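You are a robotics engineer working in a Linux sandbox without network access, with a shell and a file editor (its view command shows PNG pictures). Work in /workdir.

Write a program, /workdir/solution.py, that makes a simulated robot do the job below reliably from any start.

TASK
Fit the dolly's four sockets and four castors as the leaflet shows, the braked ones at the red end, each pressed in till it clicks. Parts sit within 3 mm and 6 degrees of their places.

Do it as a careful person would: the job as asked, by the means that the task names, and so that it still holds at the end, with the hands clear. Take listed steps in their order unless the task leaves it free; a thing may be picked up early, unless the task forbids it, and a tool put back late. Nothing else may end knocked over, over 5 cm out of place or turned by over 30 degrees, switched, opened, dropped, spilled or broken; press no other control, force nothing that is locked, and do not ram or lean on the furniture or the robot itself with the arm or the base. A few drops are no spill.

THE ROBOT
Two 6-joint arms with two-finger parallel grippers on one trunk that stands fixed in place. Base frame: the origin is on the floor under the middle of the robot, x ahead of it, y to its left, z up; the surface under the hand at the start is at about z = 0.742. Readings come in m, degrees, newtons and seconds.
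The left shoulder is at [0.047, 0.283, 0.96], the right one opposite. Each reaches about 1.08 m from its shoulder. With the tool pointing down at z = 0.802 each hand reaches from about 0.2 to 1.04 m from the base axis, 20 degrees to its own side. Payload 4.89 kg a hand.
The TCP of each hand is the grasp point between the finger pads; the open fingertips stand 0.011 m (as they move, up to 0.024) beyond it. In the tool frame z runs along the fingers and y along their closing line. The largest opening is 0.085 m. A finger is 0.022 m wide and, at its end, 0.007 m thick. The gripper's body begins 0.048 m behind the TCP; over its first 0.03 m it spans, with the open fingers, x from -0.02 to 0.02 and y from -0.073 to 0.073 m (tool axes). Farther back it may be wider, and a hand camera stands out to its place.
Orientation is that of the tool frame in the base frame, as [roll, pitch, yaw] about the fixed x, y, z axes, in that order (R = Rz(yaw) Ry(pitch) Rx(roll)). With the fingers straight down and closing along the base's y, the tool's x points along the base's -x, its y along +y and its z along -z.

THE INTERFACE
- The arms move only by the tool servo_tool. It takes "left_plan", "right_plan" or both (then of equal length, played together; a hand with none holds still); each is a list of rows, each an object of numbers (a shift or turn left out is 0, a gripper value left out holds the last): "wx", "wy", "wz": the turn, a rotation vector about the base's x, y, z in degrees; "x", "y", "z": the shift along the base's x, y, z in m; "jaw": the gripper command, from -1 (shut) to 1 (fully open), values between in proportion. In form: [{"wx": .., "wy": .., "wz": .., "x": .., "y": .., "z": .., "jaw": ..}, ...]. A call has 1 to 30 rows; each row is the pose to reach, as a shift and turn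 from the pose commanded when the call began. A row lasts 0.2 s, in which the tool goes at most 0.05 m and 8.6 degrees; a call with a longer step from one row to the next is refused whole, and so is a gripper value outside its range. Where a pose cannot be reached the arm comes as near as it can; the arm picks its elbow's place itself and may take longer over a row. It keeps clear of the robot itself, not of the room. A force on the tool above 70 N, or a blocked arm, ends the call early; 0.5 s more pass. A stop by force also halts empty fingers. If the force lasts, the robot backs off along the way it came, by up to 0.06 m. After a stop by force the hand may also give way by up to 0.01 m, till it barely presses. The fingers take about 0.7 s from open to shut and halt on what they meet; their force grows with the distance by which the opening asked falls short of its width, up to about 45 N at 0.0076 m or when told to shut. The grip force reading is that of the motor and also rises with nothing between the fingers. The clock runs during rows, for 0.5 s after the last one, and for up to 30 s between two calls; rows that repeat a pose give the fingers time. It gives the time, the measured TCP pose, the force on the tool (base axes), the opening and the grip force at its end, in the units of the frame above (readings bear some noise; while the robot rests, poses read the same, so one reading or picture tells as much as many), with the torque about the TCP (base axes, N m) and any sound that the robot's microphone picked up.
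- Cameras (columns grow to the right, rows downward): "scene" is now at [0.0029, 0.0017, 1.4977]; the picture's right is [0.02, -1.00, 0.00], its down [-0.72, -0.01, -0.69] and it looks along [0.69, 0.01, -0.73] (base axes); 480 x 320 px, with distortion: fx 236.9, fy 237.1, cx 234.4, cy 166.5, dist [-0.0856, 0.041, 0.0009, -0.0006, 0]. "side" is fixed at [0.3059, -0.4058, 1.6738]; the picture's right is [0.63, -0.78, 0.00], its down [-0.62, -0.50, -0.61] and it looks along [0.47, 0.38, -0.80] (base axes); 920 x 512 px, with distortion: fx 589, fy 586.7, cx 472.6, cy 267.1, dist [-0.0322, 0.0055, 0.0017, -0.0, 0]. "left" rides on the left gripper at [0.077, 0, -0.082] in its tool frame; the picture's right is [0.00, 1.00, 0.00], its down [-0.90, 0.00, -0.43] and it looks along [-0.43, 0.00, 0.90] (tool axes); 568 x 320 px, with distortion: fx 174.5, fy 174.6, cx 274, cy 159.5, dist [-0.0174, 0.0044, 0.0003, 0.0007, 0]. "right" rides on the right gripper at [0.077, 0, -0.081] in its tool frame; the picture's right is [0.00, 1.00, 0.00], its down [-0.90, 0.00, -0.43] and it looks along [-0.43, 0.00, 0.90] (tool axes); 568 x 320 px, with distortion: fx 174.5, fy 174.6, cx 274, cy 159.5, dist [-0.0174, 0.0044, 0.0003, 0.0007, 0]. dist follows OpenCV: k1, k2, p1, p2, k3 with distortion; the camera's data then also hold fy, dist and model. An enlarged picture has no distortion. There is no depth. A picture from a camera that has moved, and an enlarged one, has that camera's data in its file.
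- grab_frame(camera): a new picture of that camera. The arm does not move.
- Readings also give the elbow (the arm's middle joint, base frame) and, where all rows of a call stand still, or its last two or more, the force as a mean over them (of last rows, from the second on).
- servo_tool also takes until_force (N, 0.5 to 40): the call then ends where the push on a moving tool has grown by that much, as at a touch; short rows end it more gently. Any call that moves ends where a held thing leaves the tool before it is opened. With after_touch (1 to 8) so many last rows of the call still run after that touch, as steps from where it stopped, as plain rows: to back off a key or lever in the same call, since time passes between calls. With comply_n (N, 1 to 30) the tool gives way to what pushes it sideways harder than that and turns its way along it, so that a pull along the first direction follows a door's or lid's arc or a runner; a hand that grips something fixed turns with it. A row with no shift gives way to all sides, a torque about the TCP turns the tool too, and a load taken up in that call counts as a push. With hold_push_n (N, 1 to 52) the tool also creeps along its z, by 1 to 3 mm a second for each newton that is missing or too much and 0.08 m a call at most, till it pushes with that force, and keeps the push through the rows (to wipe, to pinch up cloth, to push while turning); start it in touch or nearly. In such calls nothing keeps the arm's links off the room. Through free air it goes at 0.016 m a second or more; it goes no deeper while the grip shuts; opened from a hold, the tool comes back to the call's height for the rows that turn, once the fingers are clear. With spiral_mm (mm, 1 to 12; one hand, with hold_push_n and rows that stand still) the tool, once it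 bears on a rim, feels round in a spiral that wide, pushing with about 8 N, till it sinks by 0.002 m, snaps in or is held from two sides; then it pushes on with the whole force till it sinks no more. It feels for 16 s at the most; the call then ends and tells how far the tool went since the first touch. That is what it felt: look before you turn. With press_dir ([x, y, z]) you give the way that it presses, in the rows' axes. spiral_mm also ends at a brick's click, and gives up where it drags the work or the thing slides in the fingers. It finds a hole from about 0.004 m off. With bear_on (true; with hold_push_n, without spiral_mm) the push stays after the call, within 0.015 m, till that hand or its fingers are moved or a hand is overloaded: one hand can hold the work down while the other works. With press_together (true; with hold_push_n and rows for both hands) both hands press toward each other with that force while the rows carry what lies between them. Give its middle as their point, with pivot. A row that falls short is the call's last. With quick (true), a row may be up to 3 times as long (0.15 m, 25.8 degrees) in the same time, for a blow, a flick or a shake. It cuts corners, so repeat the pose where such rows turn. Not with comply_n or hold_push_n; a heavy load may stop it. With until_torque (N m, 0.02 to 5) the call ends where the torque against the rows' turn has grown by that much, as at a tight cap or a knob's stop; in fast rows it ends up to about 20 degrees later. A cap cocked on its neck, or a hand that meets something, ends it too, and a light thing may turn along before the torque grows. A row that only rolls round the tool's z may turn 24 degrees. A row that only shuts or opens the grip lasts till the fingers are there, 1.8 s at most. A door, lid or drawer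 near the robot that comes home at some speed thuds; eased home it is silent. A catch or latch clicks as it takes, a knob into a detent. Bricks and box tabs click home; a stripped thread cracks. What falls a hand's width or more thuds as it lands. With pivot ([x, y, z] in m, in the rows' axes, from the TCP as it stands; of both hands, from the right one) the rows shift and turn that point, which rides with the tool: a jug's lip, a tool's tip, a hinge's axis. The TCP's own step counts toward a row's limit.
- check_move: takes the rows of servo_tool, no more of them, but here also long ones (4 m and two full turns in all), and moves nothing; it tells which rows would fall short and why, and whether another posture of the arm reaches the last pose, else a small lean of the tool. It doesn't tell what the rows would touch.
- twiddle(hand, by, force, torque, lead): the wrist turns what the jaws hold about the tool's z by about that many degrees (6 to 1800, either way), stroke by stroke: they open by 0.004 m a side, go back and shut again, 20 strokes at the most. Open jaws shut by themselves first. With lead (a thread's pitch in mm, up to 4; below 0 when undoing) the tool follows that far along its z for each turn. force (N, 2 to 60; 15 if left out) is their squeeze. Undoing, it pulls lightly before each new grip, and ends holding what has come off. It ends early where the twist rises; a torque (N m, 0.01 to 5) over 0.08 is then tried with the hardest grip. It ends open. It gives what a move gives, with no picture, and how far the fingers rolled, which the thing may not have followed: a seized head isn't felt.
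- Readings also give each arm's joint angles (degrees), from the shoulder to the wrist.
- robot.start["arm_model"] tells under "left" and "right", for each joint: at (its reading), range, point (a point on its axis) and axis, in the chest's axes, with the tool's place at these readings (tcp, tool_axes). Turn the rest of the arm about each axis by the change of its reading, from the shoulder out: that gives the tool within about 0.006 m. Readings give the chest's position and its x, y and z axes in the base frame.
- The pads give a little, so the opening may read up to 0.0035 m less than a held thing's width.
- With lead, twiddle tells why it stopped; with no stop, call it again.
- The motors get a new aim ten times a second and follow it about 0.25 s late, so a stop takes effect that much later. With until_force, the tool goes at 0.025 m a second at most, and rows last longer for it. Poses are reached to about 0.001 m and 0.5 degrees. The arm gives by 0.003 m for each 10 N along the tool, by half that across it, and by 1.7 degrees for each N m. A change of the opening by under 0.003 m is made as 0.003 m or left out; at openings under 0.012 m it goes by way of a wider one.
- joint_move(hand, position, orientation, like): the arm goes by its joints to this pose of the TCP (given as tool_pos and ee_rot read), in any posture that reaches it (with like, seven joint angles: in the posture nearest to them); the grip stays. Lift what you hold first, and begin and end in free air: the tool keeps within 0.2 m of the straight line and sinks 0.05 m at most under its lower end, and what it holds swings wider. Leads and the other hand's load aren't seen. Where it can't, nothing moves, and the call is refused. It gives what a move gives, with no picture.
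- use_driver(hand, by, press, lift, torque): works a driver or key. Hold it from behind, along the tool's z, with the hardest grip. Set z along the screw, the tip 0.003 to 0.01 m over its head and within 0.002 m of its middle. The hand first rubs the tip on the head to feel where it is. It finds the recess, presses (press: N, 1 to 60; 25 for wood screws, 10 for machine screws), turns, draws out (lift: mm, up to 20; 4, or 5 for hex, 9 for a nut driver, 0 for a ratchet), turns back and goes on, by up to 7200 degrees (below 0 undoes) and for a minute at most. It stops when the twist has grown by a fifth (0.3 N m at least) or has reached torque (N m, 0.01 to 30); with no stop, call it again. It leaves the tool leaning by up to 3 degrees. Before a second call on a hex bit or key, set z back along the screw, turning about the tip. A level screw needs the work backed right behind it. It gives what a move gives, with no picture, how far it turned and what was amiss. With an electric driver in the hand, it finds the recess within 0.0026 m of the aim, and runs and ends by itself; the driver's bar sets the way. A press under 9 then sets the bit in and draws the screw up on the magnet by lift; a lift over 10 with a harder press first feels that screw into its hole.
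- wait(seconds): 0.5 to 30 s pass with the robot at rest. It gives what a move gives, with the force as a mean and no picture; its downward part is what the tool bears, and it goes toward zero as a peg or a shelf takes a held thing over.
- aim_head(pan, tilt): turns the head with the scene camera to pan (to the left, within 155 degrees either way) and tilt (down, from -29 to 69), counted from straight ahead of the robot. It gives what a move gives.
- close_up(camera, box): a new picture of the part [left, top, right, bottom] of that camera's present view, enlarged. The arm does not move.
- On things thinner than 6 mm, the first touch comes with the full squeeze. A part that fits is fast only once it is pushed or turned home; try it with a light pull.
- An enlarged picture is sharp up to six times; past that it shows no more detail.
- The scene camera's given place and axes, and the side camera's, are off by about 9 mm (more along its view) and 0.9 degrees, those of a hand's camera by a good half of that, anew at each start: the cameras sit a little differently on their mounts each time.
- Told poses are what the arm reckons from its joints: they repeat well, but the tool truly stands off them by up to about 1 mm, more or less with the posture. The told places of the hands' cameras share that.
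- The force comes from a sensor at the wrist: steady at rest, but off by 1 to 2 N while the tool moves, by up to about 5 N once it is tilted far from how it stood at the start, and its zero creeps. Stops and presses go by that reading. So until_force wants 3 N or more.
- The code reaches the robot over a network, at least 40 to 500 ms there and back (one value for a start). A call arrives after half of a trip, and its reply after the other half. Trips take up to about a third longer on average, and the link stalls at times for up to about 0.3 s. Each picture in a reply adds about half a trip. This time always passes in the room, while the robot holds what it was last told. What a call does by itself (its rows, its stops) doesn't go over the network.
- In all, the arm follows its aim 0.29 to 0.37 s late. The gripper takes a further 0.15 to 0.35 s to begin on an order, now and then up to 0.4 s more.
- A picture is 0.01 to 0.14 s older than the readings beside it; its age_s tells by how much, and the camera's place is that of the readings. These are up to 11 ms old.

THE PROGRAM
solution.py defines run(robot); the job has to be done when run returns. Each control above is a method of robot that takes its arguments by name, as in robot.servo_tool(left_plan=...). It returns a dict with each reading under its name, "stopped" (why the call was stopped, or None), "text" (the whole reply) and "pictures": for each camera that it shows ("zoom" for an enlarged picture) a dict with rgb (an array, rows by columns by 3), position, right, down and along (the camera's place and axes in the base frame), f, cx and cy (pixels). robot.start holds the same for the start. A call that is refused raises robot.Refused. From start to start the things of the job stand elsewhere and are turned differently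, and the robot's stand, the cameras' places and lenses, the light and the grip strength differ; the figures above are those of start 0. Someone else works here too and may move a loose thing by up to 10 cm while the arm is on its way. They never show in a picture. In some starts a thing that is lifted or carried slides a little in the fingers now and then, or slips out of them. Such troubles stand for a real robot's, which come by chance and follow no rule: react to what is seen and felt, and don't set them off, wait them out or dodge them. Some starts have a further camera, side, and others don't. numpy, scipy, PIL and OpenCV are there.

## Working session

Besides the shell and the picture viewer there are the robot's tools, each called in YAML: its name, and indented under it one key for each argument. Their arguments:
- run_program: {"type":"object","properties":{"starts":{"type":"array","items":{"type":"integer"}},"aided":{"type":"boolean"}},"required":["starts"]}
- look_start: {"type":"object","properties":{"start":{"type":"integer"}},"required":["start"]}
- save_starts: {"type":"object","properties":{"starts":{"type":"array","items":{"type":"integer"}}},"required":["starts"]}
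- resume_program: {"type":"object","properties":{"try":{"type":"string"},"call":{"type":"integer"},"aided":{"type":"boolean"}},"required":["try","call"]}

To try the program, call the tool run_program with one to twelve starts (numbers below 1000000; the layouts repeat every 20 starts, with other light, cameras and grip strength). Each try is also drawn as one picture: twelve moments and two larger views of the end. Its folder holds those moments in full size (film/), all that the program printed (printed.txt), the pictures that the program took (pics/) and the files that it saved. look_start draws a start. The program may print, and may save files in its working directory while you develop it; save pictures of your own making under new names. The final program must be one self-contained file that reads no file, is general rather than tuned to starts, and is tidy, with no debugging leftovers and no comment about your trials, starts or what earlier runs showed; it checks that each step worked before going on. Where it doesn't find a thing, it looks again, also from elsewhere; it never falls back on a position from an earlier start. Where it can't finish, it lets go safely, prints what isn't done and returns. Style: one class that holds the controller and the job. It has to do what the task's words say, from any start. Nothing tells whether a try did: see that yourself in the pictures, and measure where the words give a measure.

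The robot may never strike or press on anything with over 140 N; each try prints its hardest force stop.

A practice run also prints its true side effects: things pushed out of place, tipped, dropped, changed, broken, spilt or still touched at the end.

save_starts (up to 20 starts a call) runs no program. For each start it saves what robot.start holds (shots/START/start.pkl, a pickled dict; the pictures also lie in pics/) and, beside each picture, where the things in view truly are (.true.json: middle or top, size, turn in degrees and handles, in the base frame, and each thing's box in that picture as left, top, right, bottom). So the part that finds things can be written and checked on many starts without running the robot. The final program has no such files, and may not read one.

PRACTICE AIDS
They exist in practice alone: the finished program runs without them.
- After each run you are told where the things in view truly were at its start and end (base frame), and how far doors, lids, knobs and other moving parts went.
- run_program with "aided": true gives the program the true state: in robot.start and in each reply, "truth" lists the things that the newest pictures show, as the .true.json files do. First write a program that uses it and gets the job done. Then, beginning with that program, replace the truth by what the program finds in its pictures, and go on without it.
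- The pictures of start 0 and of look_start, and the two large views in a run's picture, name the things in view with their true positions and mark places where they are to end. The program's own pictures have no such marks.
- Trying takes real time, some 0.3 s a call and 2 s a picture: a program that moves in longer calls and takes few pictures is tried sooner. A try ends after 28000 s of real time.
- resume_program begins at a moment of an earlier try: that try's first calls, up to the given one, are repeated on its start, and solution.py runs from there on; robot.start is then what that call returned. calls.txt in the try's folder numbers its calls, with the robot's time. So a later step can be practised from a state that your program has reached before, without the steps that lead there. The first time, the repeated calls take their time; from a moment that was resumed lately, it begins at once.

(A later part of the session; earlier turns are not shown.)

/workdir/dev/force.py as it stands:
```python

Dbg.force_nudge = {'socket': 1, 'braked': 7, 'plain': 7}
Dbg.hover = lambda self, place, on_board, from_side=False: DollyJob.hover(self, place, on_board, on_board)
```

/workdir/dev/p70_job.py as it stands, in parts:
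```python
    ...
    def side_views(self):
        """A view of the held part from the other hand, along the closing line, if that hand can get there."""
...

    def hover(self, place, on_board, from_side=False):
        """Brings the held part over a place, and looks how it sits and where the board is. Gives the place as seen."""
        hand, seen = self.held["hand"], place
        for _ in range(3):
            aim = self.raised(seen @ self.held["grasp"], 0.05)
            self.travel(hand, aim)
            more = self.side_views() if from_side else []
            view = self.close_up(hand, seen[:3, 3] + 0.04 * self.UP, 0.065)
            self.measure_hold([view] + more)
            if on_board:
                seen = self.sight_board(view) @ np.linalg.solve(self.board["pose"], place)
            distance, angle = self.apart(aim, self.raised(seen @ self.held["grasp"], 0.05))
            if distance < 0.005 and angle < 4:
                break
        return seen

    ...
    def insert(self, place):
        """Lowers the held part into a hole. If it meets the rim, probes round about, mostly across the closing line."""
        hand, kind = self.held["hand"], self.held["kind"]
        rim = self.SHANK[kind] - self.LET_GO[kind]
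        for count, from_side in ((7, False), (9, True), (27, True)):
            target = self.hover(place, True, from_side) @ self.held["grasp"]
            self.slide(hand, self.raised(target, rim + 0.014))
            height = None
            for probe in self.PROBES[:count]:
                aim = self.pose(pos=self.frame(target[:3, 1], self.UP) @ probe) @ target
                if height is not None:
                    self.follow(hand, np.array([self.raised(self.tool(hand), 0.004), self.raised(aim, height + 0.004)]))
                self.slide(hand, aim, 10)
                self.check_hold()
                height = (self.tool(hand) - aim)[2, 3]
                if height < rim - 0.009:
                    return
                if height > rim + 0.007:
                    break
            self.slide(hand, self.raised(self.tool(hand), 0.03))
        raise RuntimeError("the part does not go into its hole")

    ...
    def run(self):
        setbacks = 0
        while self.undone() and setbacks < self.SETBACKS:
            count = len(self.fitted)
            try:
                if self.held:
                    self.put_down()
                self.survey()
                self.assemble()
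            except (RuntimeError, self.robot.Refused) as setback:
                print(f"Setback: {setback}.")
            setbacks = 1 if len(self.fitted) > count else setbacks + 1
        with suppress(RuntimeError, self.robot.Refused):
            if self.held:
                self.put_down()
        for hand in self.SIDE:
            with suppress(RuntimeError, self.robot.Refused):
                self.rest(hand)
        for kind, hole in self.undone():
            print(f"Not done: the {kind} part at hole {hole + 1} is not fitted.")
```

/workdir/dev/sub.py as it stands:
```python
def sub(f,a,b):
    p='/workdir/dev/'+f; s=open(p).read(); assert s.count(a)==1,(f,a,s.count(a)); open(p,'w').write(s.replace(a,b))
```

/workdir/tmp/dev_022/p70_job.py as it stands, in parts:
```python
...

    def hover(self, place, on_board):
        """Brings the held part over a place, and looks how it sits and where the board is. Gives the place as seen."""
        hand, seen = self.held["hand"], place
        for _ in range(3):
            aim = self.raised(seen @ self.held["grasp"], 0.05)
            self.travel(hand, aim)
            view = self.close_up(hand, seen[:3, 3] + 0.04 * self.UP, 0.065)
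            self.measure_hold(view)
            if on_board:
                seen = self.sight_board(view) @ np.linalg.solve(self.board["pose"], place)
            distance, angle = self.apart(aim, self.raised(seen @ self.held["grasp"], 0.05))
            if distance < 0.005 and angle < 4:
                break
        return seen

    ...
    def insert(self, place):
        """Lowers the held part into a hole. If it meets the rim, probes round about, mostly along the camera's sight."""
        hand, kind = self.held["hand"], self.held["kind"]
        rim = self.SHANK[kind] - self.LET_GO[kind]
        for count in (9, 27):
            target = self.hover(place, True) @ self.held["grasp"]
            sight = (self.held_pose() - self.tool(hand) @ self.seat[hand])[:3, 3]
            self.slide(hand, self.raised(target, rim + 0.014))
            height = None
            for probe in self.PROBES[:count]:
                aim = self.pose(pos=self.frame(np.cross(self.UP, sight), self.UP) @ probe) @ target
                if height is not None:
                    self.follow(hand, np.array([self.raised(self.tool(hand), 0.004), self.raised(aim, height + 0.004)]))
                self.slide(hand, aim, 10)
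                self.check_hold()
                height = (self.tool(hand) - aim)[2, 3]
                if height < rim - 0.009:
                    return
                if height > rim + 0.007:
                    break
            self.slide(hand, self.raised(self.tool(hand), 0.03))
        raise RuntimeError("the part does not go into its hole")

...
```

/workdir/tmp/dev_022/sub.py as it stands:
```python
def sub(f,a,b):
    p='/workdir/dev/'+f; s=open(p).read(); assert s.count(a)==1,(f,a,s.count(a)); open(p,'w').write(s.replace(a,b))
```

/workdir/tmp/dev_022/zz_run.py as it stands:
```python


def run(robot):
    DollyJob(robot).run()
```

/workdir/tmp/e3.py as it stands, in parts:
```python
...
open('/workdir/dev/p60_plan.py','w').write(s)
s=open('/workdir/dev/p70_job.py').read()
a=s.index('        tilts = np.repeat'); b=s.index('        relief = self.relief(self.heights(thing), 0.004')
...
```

```bash
cd /workdir; for s in 518 603 604 609 610 607; do echo "== $s"; grep -A7 "NUDGE" runs/023_start$s/notes.txt | grep "push\|follow\|examine" | cut -c1-175 | sed 's/| err.*tilt/|/' ; done
```

```text
== 518
 256  594  push -6.1 right [0.6273 0.013  0.7986] [ 0.  0. -1.] [ 0.03  -0.052  0.   ] braked [ 0.6499 -0.0403  0.7705] tilt 91 yaw -154.2 | 90 yaw -
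 268  632  examine [ 0.6649 -0.0663  0.7705] braked [ 0.6615 -0.0691  0.7708] tilt 92 yaw -173.3 | 92 yaw -173.0
 349  826  push -4.7 right [ 0.4669 -0.3559  0.7942] [ 0.  0. -1.] [-0.0564  0.0205  0.    ] plain [ 0.4349 -0.3542  0.7571] tilt 92 yaw -53.6 | 92 y
 360  854  examine [ 0.4067 -0.3439  0.7571] plain [ 0.3956 -0.3436  0.757 ] tilt 92 yaw -0.4 | 92 yaw 0.0
== 603
 192  436  push -3.9 right [ 0.6432 -0.1748  0.7847] [ 0.  0. -1.] [0.0564 0.0205 0.    ] braked [ 0.6932 -0.1578  0.7569] tilt 92 yaw -154.3 | 92 ya
 204  472  examine [ 0.7214 -0.1476  0.7569] braked [ 0.7158 -0.1369  0.7573] tilt 92 yaw -128.7 | 92 yaw -128.0
 278  651  push -5.0 right [ 0.6829 -0.251   0.7923] [ 0.1801  0.104  -0.9781] [-0.0564 -0.0205  0.    ] plain [ 0.655  -0.2609  0.7573] tilt 92 yaw -21.7 | err [-0.  -1.9  0.
 290  686  examine [ 0.6268 -0.2712  0.7573] plain [ 0.6097 -0.2754  0.7575] tilt 92 yaw -26.4 | 92 yaw -26.0
== 604
 206  508  push -6.1 right [ 0.7852 -0.3985  0.7849] [ 0.  0. -1.] [-0.03  -0.052  0.   ] braked [ 0.7584 -0.455   0.7568] tilt 91 yaw -80.0 | 90 yaw -8
 217  538  examine [ 0.7434 -0.4809  0.7568] braked [ 0.7346 -0.4941  0.7564] tilt 91 yaw -85.0 | 90 yaw -85.0
 304  768  push -6.1 right [ 0.5815 -0.2024  0.7849] [ 0.  0. -1.] [ 0.0104 -0.0591  0.    ] plain [ 0.5881 -0.2546  0.7573] tilt 92 yaw 120.8 | 92 yaw 
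 315  800  examine [ 0.5933 -0.2841  0.7573] plain [ 0.5985 -0.3014  0.757 ] tilt 93 yaw 116.5 | 92 yaw 117.0
== 609
 169  438  push -5.2 left [0.7869 0.2553 0.7859] [ 0.  0. -1.] [0.06 0.   0.  ] socket [0.8109 0.2544 0.7529] tilt 79 yaw -155.0 | 78 yaw 99.0
 172  451       follow  12 (left   [0.824  0.2557 0.7876] F [0 0 2] w 0.0
 180  471  examine [0.8409 0.2544 0.7529] socket [0.801  0.2757 0.7535] tilt 79 yaw -26.1 | 78 yaw -12.0
 247  637  push -6.1 right [ 0.8299 -0.4157  0.7848] [ 0.  0. -1.] [ 0.0104 -0.0591  0.    ] braked [ 0.8454 -0.4755  0.7567] tilt 90 yaw -42.6 | 90 
 258  670  examine [ 0.8506 -0.505   0.7567] braked [ 0.8551 -0.523   0.7566] tilt 91 yaw -44.1 | 90 yaw -44.0
 289  758  push -6.1 right [ 0.8516 -0.3877  0.7848] [ 0.  0. -1.] [-0.0104  0.0591  0.    ] plain [ 0.8445 -0.3296  0.757 ] tilt 93 yaw -26.2 | 92 y
 301  799  examine [ 0.8393 -0.3001  0.757 ] plain [ 0.8384 -0.2827  0.7572] tilt 93 yaw -25.9 | 92 yaw -26.0
== 610
 168  439  push -5.9 left [0.7514 0.1366 0.7818] [-0.     -0.2079 -0.9781] [0.046  0.0386 0.    ] socket [0.7763 0.1548 0.7532] tilt 78 yaw -93.4 | 7
 171  450       follow  13 (left   [0.7811 0.161  0.7852] F [1 0 4] w 0.0
 178  465  examine [0.7993 0.1741 0.7532] socket [0.7934 0.1665 0.7532] tilt 78 yaw -13.9 | 78 yaw 80.0
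 221  575  push -4.3 right [ 0.7586 -0.3179  0.7943] [ 0.  0. -1.] [0.0104 0.0591 0.    ] braked [ 0.7784 -0.288   0.7569] tilt 90 yaw -44.9 | 91 yaw -4
 231  603  examine [ 0.7836 -0.2584  0.7569] braked [ 0.7852 -0.258   0.7572] tilt 92 yaw -72.2 | 92 yaw -72.0
 241  633       follow  7 (right   [0.4951 0.1346 0.7739] F [-1 -1 -1] w 0.0501
 302  793  push -6.1 right [ 0.5111 -0.371   0.785 ] [ 0.  0. -1.] [-0.0104  0.0591  0.    ] plain [ 0.4985 -0.3163  0.7573] tilt 92 yaw 136.8 | 92 yaw 
 312  821  examine [ 0.4933 -0.2867  0.7573] plain [ 0.4884 -0.2688  0.7573] tilt 92 yaw 138.7 | 92 yaw 139.0
== 607
 189  452  push -5.2 left [0.7805 0.3338 0.786 ] [ 0.  0. -1.] [0.06 0.   0.  ] socket [0.8045 0.334  0.7528] tilt 79 yaw -95.1 | 78 yaw 125.0
 192  465       follow  10 (left   [0.8085 0.3337 0.7873] F [-1  1  1] w 0.0
 199  478  examine [0.8345 0.334  0.7528] socket [0.8128 0.3338 0.7525] tilt 79 yaw 7.4 | 78 yaw 126.0
 243  576  push -4.7 right [ 0.851  -0.3069  0.794 ] [ 0.  0. -1.] [0.06 0.   0.  ] braked [ 0.8912 -0.322   0.7567] tilt 92 yaw -97.2 | 92 yaw -97.0
 254  605  examine [ 0.9212 -0.322   0.7567] braked [ 0.9366 -0.3278  0.7568] tilt 92 yaw -122.6 | 92 yaw -123.0
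 266  643       follow  7 (right   [0.5229 0.0081 0.7722] F [0 0 0] w 0.0499
 332  794  push -6.1 right [ 0.7025 -0.4584  0.7846] [ 0.  0. -1.] [-0.06  0.    0.  ] plain [ 0.6433 -0.461   0.7569] tilt 92 yaw -87.6 | 92 yaw -88
 343  826  examine [ 0.6133 -0.461   0.7569] plain [ 0.5921 -0.4577  0.7571] tilt 93 yaw -90.2 | 92 yaw -90.0
```

```bash
cd /workdir; cat > tmp/ins.py <<'E'
import sys,re
for run in sys.argv[1:]:
    out=[];n=0;last=None
    for l in open(f'/workdir/runs/{run}/notes.txt'):
        if ' MOVE ' in l: n=0;hs=[]
        if '  hold ' in l:
            m=re.search(r'moved (\S+) mm (\S+) deg (\w)\w+ .* tilt (\d+) yaw .*err \[(.*?)\] tilt (\w+)',l); 
            if m: hs.append('%s:%s/%s(%s|%s)'%(m.group(3),m.group(1),m.group(2),m.group(4),m.group(6)))
            n=0
        if 'follow' in l: n+=1
        if ' inserted' in l: out.append('+'.join(hs)+' n%d'%n)
    print(run,'; '.join(out))
E
python tmp/ins.py $(cd runs; ls -d 023*)
```

```text
023_start518 s:1.2/0.5(1|1) n0; s:0.8/0.3(0|1) n0; s:1.1/0.2(1|0) n0; s:0.9/0.1(0|0) n0; b:0.9/0.7(1|1) n0; b:1.1/0.7(1|1) n0; p:0.4/0.5(0|0) n0; p:7.7/4.5(4|5)+p:1.3/0.4(1|1) n0
023_start603 s:0.9/0.3(0|1) n0; s:1.3/0.3(0|0) n0; s:1.2/0.4(0|1) n0; s:0.7/0.2(0|0) n0; b:0.7/0.6(1|1) n0; b:0.7/0.5(0|1) n0; p:0.9/0.5(0|1) n1; p:1.0/0.6(0|1) n0
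023_start604 s:1.0/0.4(0|0) n0; s:1.8/0.4(1|1) n5; s:1.7/0.4(0|0) n0; s:1.3/0.3(0|1) n0; b:1.5/0.9(1|1) n0; b:1.2/1.9(2|2) n0; b:1.7/2.1(2|2) n0; p:0.8/0.7(1|1) n6; p:1.6/1.2(1|0) n0
023_start607 s:0.7/0.8(1|1) n0; s:1.3/0.2(0|0) n0; s:1.4/0.4(1|1)+s:0.6/0.2(0|0) n0; s:1.5/0.2(0|0) n0; b:0.7/0.8(1|1) n0; b:0.5/1.2(1|1) n0; p:1.3/0.6(1|0) n2; p:0.9/1.5(1|1) n0
023_start609 s:0.8/0.2(0|0) n0; s:0.8/0.1(0|0) n0; s:0.7/0.1(0|0) n0; s:0.6/0.6(1|1) n0; b:0.6/0.6(0|1) n0; b:0.9/1.3(1|1) n0; p:1.2/1.0(1|1) n0; p:0.6/0.6(1|1) n2
023_start610 s:1.1/0.2(0|0) n0; s:0.9/0.6(1|1) n0; s:0.9/0.3(0|0) n0; s:0.9/0.7(1|1) n0; b:2.3/3.0(3|3) n0; b:2.6/3.9(4|4) n0; p:1.3/0.4(1|1) n0; p:0.7/0.5(0|0) n0
```

```bash
cd /workdir/dev; python - <<'E'
from sub import sub
sub('p70_job.py','''    def hover(self, place, on_board, from_side=False):
''','''    def hover(self, place, on_board):
''')
sub('p70_job.py','''self.side_views() if from_side else []''','''self.side_views() if on_board else []''')
sub('p70_job.py','''        for count, from_side in ((7, False), (9, True), (27, True)):
            target = self.hover(place, True, from_side) @ self.held["grasp"]
''','''        for count in (9, 27):
            target = self.hover(place, True) @ self.held["grasp"]
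''')
sub('p70_job.py','''            except (RuntimeError, self.robot.Refused) as setback:''','''            except (RuntimeError, ValueError, self.robot.Refused) as setback:''')
E
sed -i '/Dbg.hover/d' force.py
cd ..; ./build.sh zz_run.py; python -m pyflakes solution.py; python -m pycodestyle --max-line-length=125 solution.py | tail -30; awk 'length>125{print NR": "length": "$0}' solution.py; python - <<'E'
import re
s=open('/workdir/solution.py').read()
for n in re.findall(r'^    (?:def (\w+)|([A-Z_]+) =)',s,re.M):
    n=n[0] or n[1]
    if len(re.findall(r'\.'+n+r'\b',s))<1: print('unused',n)
import collections
print([k for k,v in collections.Counter(re.findall(r'^    def (\w+)',s,re.M)).items() if v>1])
E
```

```text
30: 131:     HUES = np.array([[(0, -0.03), (0.03, 0.05)], [(0.17, 0.1), (0.62, -0.5)], [(0.1, 0.32), (0.26, 0.26)], [(1, 0.15), (3, 0.15)]])
175: 126:                 "planes": np.concatenate(planes).astype(np.float32), "starts": np.cumsum([0] + [len(p) for p in planes[:-1]]),
227: 129:         solids = [cls.block("wood", (-159.5, 170), (-125, 125), (0, 14)), cls.block("red", (-170, -159.5), (-125, 125), (0, 14))]
231: 134:             solids += [cls.lathe("grey", [(3.8, 40), (3.8, top + 1.5)], (x + by, y + by, 0), sides=12, flat=True) for by in (-21, 21)]
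314: 127:                 keep[keep] = self.pierce(other, self.carry(inverse, points[keep]), self.carry(inverse, [eye]), 2e-4).min(1) > 1
333: 127:         return steps[2:-2][best] + np.clip(0.5 * (before - after) / np.minimum(before - 2 * here + after, -1e-6), -1, 1), clear
339: 128:         gx, gy = (cv2.Sobel(image, cv2.CV_32F, *order) / (4 * image.mean(2, keepdims=True) + 160) for order in ((1, 0), (0, 1)))
362: 128:                                 np.full(3 * len(views), self.ARM_ERROR if len(views) > 1 else 1e-6), [self.SIZE_ERROR]]) ** -2.0
464: 127:                           wood + 0.5 * glare - table, neutral + glare + 0.3 * wood - table, table, self.edge_field(view, 2.5)])
476: 128:         """What shows of a shape from one side: points spread over it, their paints, its area; edge points, their directions."""
495: 132:             sights = self.about(2, 137.508 * np.arange(200)) @ [1, 0, 0] * np.sqrt(1 - rise ** 2)[:, None] + rise[:, None] * self.UP
539: 135:         pose, edges = max((self.fit(shape, start, views, [0.01, 0.01, 1e-5, 0.01, 0.01, 4], (12, 8, 6, 4, 3), self.placed(self.things))
555: 136:         return self.shape([self.loft("green", [1000 * np.c_[outline, np.full(len(outline), self.TABLE - dz)] for dz in (0.001, 0)])], 1)
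560: 144:         grid = np.moveaxis(np.mgrid[self.AREA[0, 0]:self.AREA[1, 0]:0.005, self.AREA[0, 1]:self.AREA[1, 1]:0.005, self.TABLE:1], 0, -1)[:, :, 0]
561: 127:         green = np.max([self.sample(view, self.odds(view, [])[..., self.PAINTS.index("green")], grid)[0] for view in views], 0)
574: 126:         grid = np.moveaxis(np.mgrid[low[0]:high[0]:step, low[1]:high[1]:step, 0.014:0.08:0.009], 0, -1) + self.TABLE * self.UP
578: 126:             likeness = cv2.GaussianBlur(self.odds(view, self.printed())[..., [1, 3]].max(2).clip(0, 1), (0, 0), 0.007 / pitch)
652: 129:             heading = np.arctan2(wrist[..., 1], wrist[..., 0]) + side * np.arcsin(0.134 / np.hypot(wrist[..., 0], wrist[..., 1]))
834: 129:                                    for rise in (0.03, 0.07, 0.12, 0.2, 0.3) for back in ((0.8, 0) if self.blocked else (0, 0.8))]
901: 135:         poses = poses[self.reachable(hand, poses, 4) & (self.clearance(hand, poses, self.OPEN, self.relief(heights, 0.02, 0.008)) > 0)]
932: 133:         looks = ((0, 0, 0.2, -25), (0, -30, 0.2, 0), (90, 0, 0.2, 15), (90, 25, 0.2, -10), (-90, -20, 0.22, -20), (-90, 20, 0.2, 10))
935: 126:             poses = np.array([self.vantage(hand, block, self.about(2, yaw) @ self.about(1, tilt) @ self.DOWN, distance, below)
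1014: 137:         """Where a part can be pinched: middle (mm), closing axis, width (mm), and depths behind the fingertips (mm) with their costs."""
1079: 129:         return [hole for hole in range(len(self.HOLES)) if hole not in taken and (not castor or ("socket", hole) in self.fitted)]
1141: 128:         for things, detours, aside, limit in ((parts, False, False, 5), (parts, True, False, 32), (neighbours, True, True, 16)):
1173: 126:                     free = np.minimum(self.clearance(hand, starts, 0, beside), self.clearance(hand, stroke, 0, behind).min(0))
1183: 130:         pose, edges = self.fit(self.shapes[thing["kind"]], thing["pose"], [view], spread, screens=self.placed(self.others(thing)))
1205: 138:         self.held = {"hand": hand, "kind": thing["kind"], "grasp": move["place grasp"] @ self.pose(pos=offset), "width": self.width(hand)}
1233: 127:         """Finds how the part sits in the fingers now; it may have slid and turned in them. The hand's own view comes first."""
1275: 138:         self.slide(hand, self.raised(self.tool(hand), self.TABLE - 0.002 - self.carry(self.held_pose(), shape["corners"])[:, 2].min()), 4)
1380: 132:         if move["last"] and self.grasps[kind]["firm"][move["number"]] and self.slide(hand, self.raised(self.tool(hand), -0.014), 6):
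unused __init__
[]
python3.13: No module named pyflakes
python3.13: No module named pycodestyle
```

```bash
cd /workdir; cp solution.py tmp/before_tidy.py; python -m black --version 2>&1 | tail -1; for f in dev/p[0-9]*.py; do awk -v f=$(basename $f) 'length>120 && length<=125{print f":"NR": "$0}' $f; done
```

```text
python3.13: No module named black
p00_head.py:38:     PROBES = sorted(((0.0014 * step + 0.0007 * (row % 2), 0.0012 * row, 0) for row in range(-2, 3) for step in range(-4, 5)),
p00_head.py:57:         self.shapes = {"socket": self.socket_shape(), "braked": self.castor_shape(True), "plain": self.castor_shape(False),
p15_models.py:14:         solids = [cls.lathe("red" if braked else "grey", [(23.1, -10), (25.05, -7), (25.05, 7), (23.1, 10)], axle, 1, 32),
p15_models.py:81:         body = [(0, 0, -92, 42), (0, 0, -135, 42), (0, 0, -180, 42), (50, 0, -105, 22), (80, 0, -92, 22), (-42, 0, -135, 22)]
p20_fit.py:24:         """The edge points of a shape that a picture must show: places, pixels, normals in the picture, depths, weights."""
p25_search.py:72:         return np.float32(points), paints[shares[hit].argmin(1)], area, np.float32(edges[picks]), np.float32(along[picks])
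p25_search.py:92:             pixels = (seen * np.float32(view["f"]) + np.float32(view["centre"] + 0.5)).clip(0, view["size"] - 1).astype(int)
p25_search.py:111:             scores = self.support(shape, tried.reshape(-1, 4, 4), views, odds, 48 if keep > 150 else 128).reshape(-1, 12)
p25_search.py:120:         best = self.climb(shape, self.pose(self.about(2, yaws), places), views, odds, [0.025, 0.025, 0], [0, 0, 12])[0][0]
p30_arm.py:36:                 -side * heading, shoulder, elbow, shoulder + elbow - np.arctan2(-link[..., 2], np.sum(link * ahead, -1)),
p30_arm.py:71:         rows = np.cumsum(np.maximum(np.linalg.norm(np.diff(poses[:, :3, 3], axis=0), axis=1) / 0.04, np.degrees(spins) / 7))
p40_room.py:38:             lowest = np.max([cv2.dilate(coarse, np.uint8(out <= outer)) + (1.04 * radius + above) * np.sqrt(1 - inner ** 2)
p40_room.py:85:             ways = [pose[None]] + [np.array([pose, *self.line(pose, self.pose(pos=rise * (self.UP + back * inward)) @ pose)])
p50_look.py:30:         rots = self.about(2, np.arange(0, 360, 30))[:, None] @ self.about(1, np.array([25, 10, -10, -30, -45])) @ self.DOWN
p50_look.py:83:         pose, edges = self.fit(self.shapes[holder["kind"]], holder["pose"], views, [0.003, 0.003, 1e-5, 0.01, 0.01, 0.5],
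p50_look.py:103:         return sum(max(count - sum(thing["kind"] == kind for thing in self.things), 0) for kind, count in self.PARTS.items())
p60_plan.py:10:                 + [(1000 * self.AXLE, self.about(1, turn) @ x, 50, {12: 0.3 + abs(turn) / 40, 6.5: 0.6 + abs(turn) / 40})
p60_plan.py:16:         """Tool poses in a part's frame at which the hand itself stays clear of it, each with those alike by symmetry."""
p60_plan.py:62:         return [values.swapaxes(0, 1) for values in (costs.min(3), tools, np.take_along_axis(openings, best, 3)[..., 0])]
p60_plan.py:132:             move = min((self.plan(thing, detours, aside) for thing in things), key=lambda move: move["cost"], default=None)
p60_plan.py:141:         edges = np.c_[-np.sign(rots[:, 2, 0]) * (tilts != 0) * 0.009, 0 * tilts, np.full(len(tilts), self.fingertips(0))]
p70_job.py:51:                 views[-1]["screens"] += [(self.hand_shape(self.width(holder)), self.tool(holder))] + self.placed(self.things)
p70_job.py:157:                           + np.nan_to_num(np.abs(self.joints(hand, poses) - self.joints(hand, self.tool(hand))).max(1)) / 300
p70_job.py:177:         cost, hand, start, shift, thing = min(((*self.plan_push(thing), thing) for thing in parts), key=lambda push: push[0])
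p70_job.py:232:             self.travel(hand, self.raised(poses[np.argmin(np.minimum(self.effort(hand, poses), 20) + 500 * sunk)], 0.05))
```

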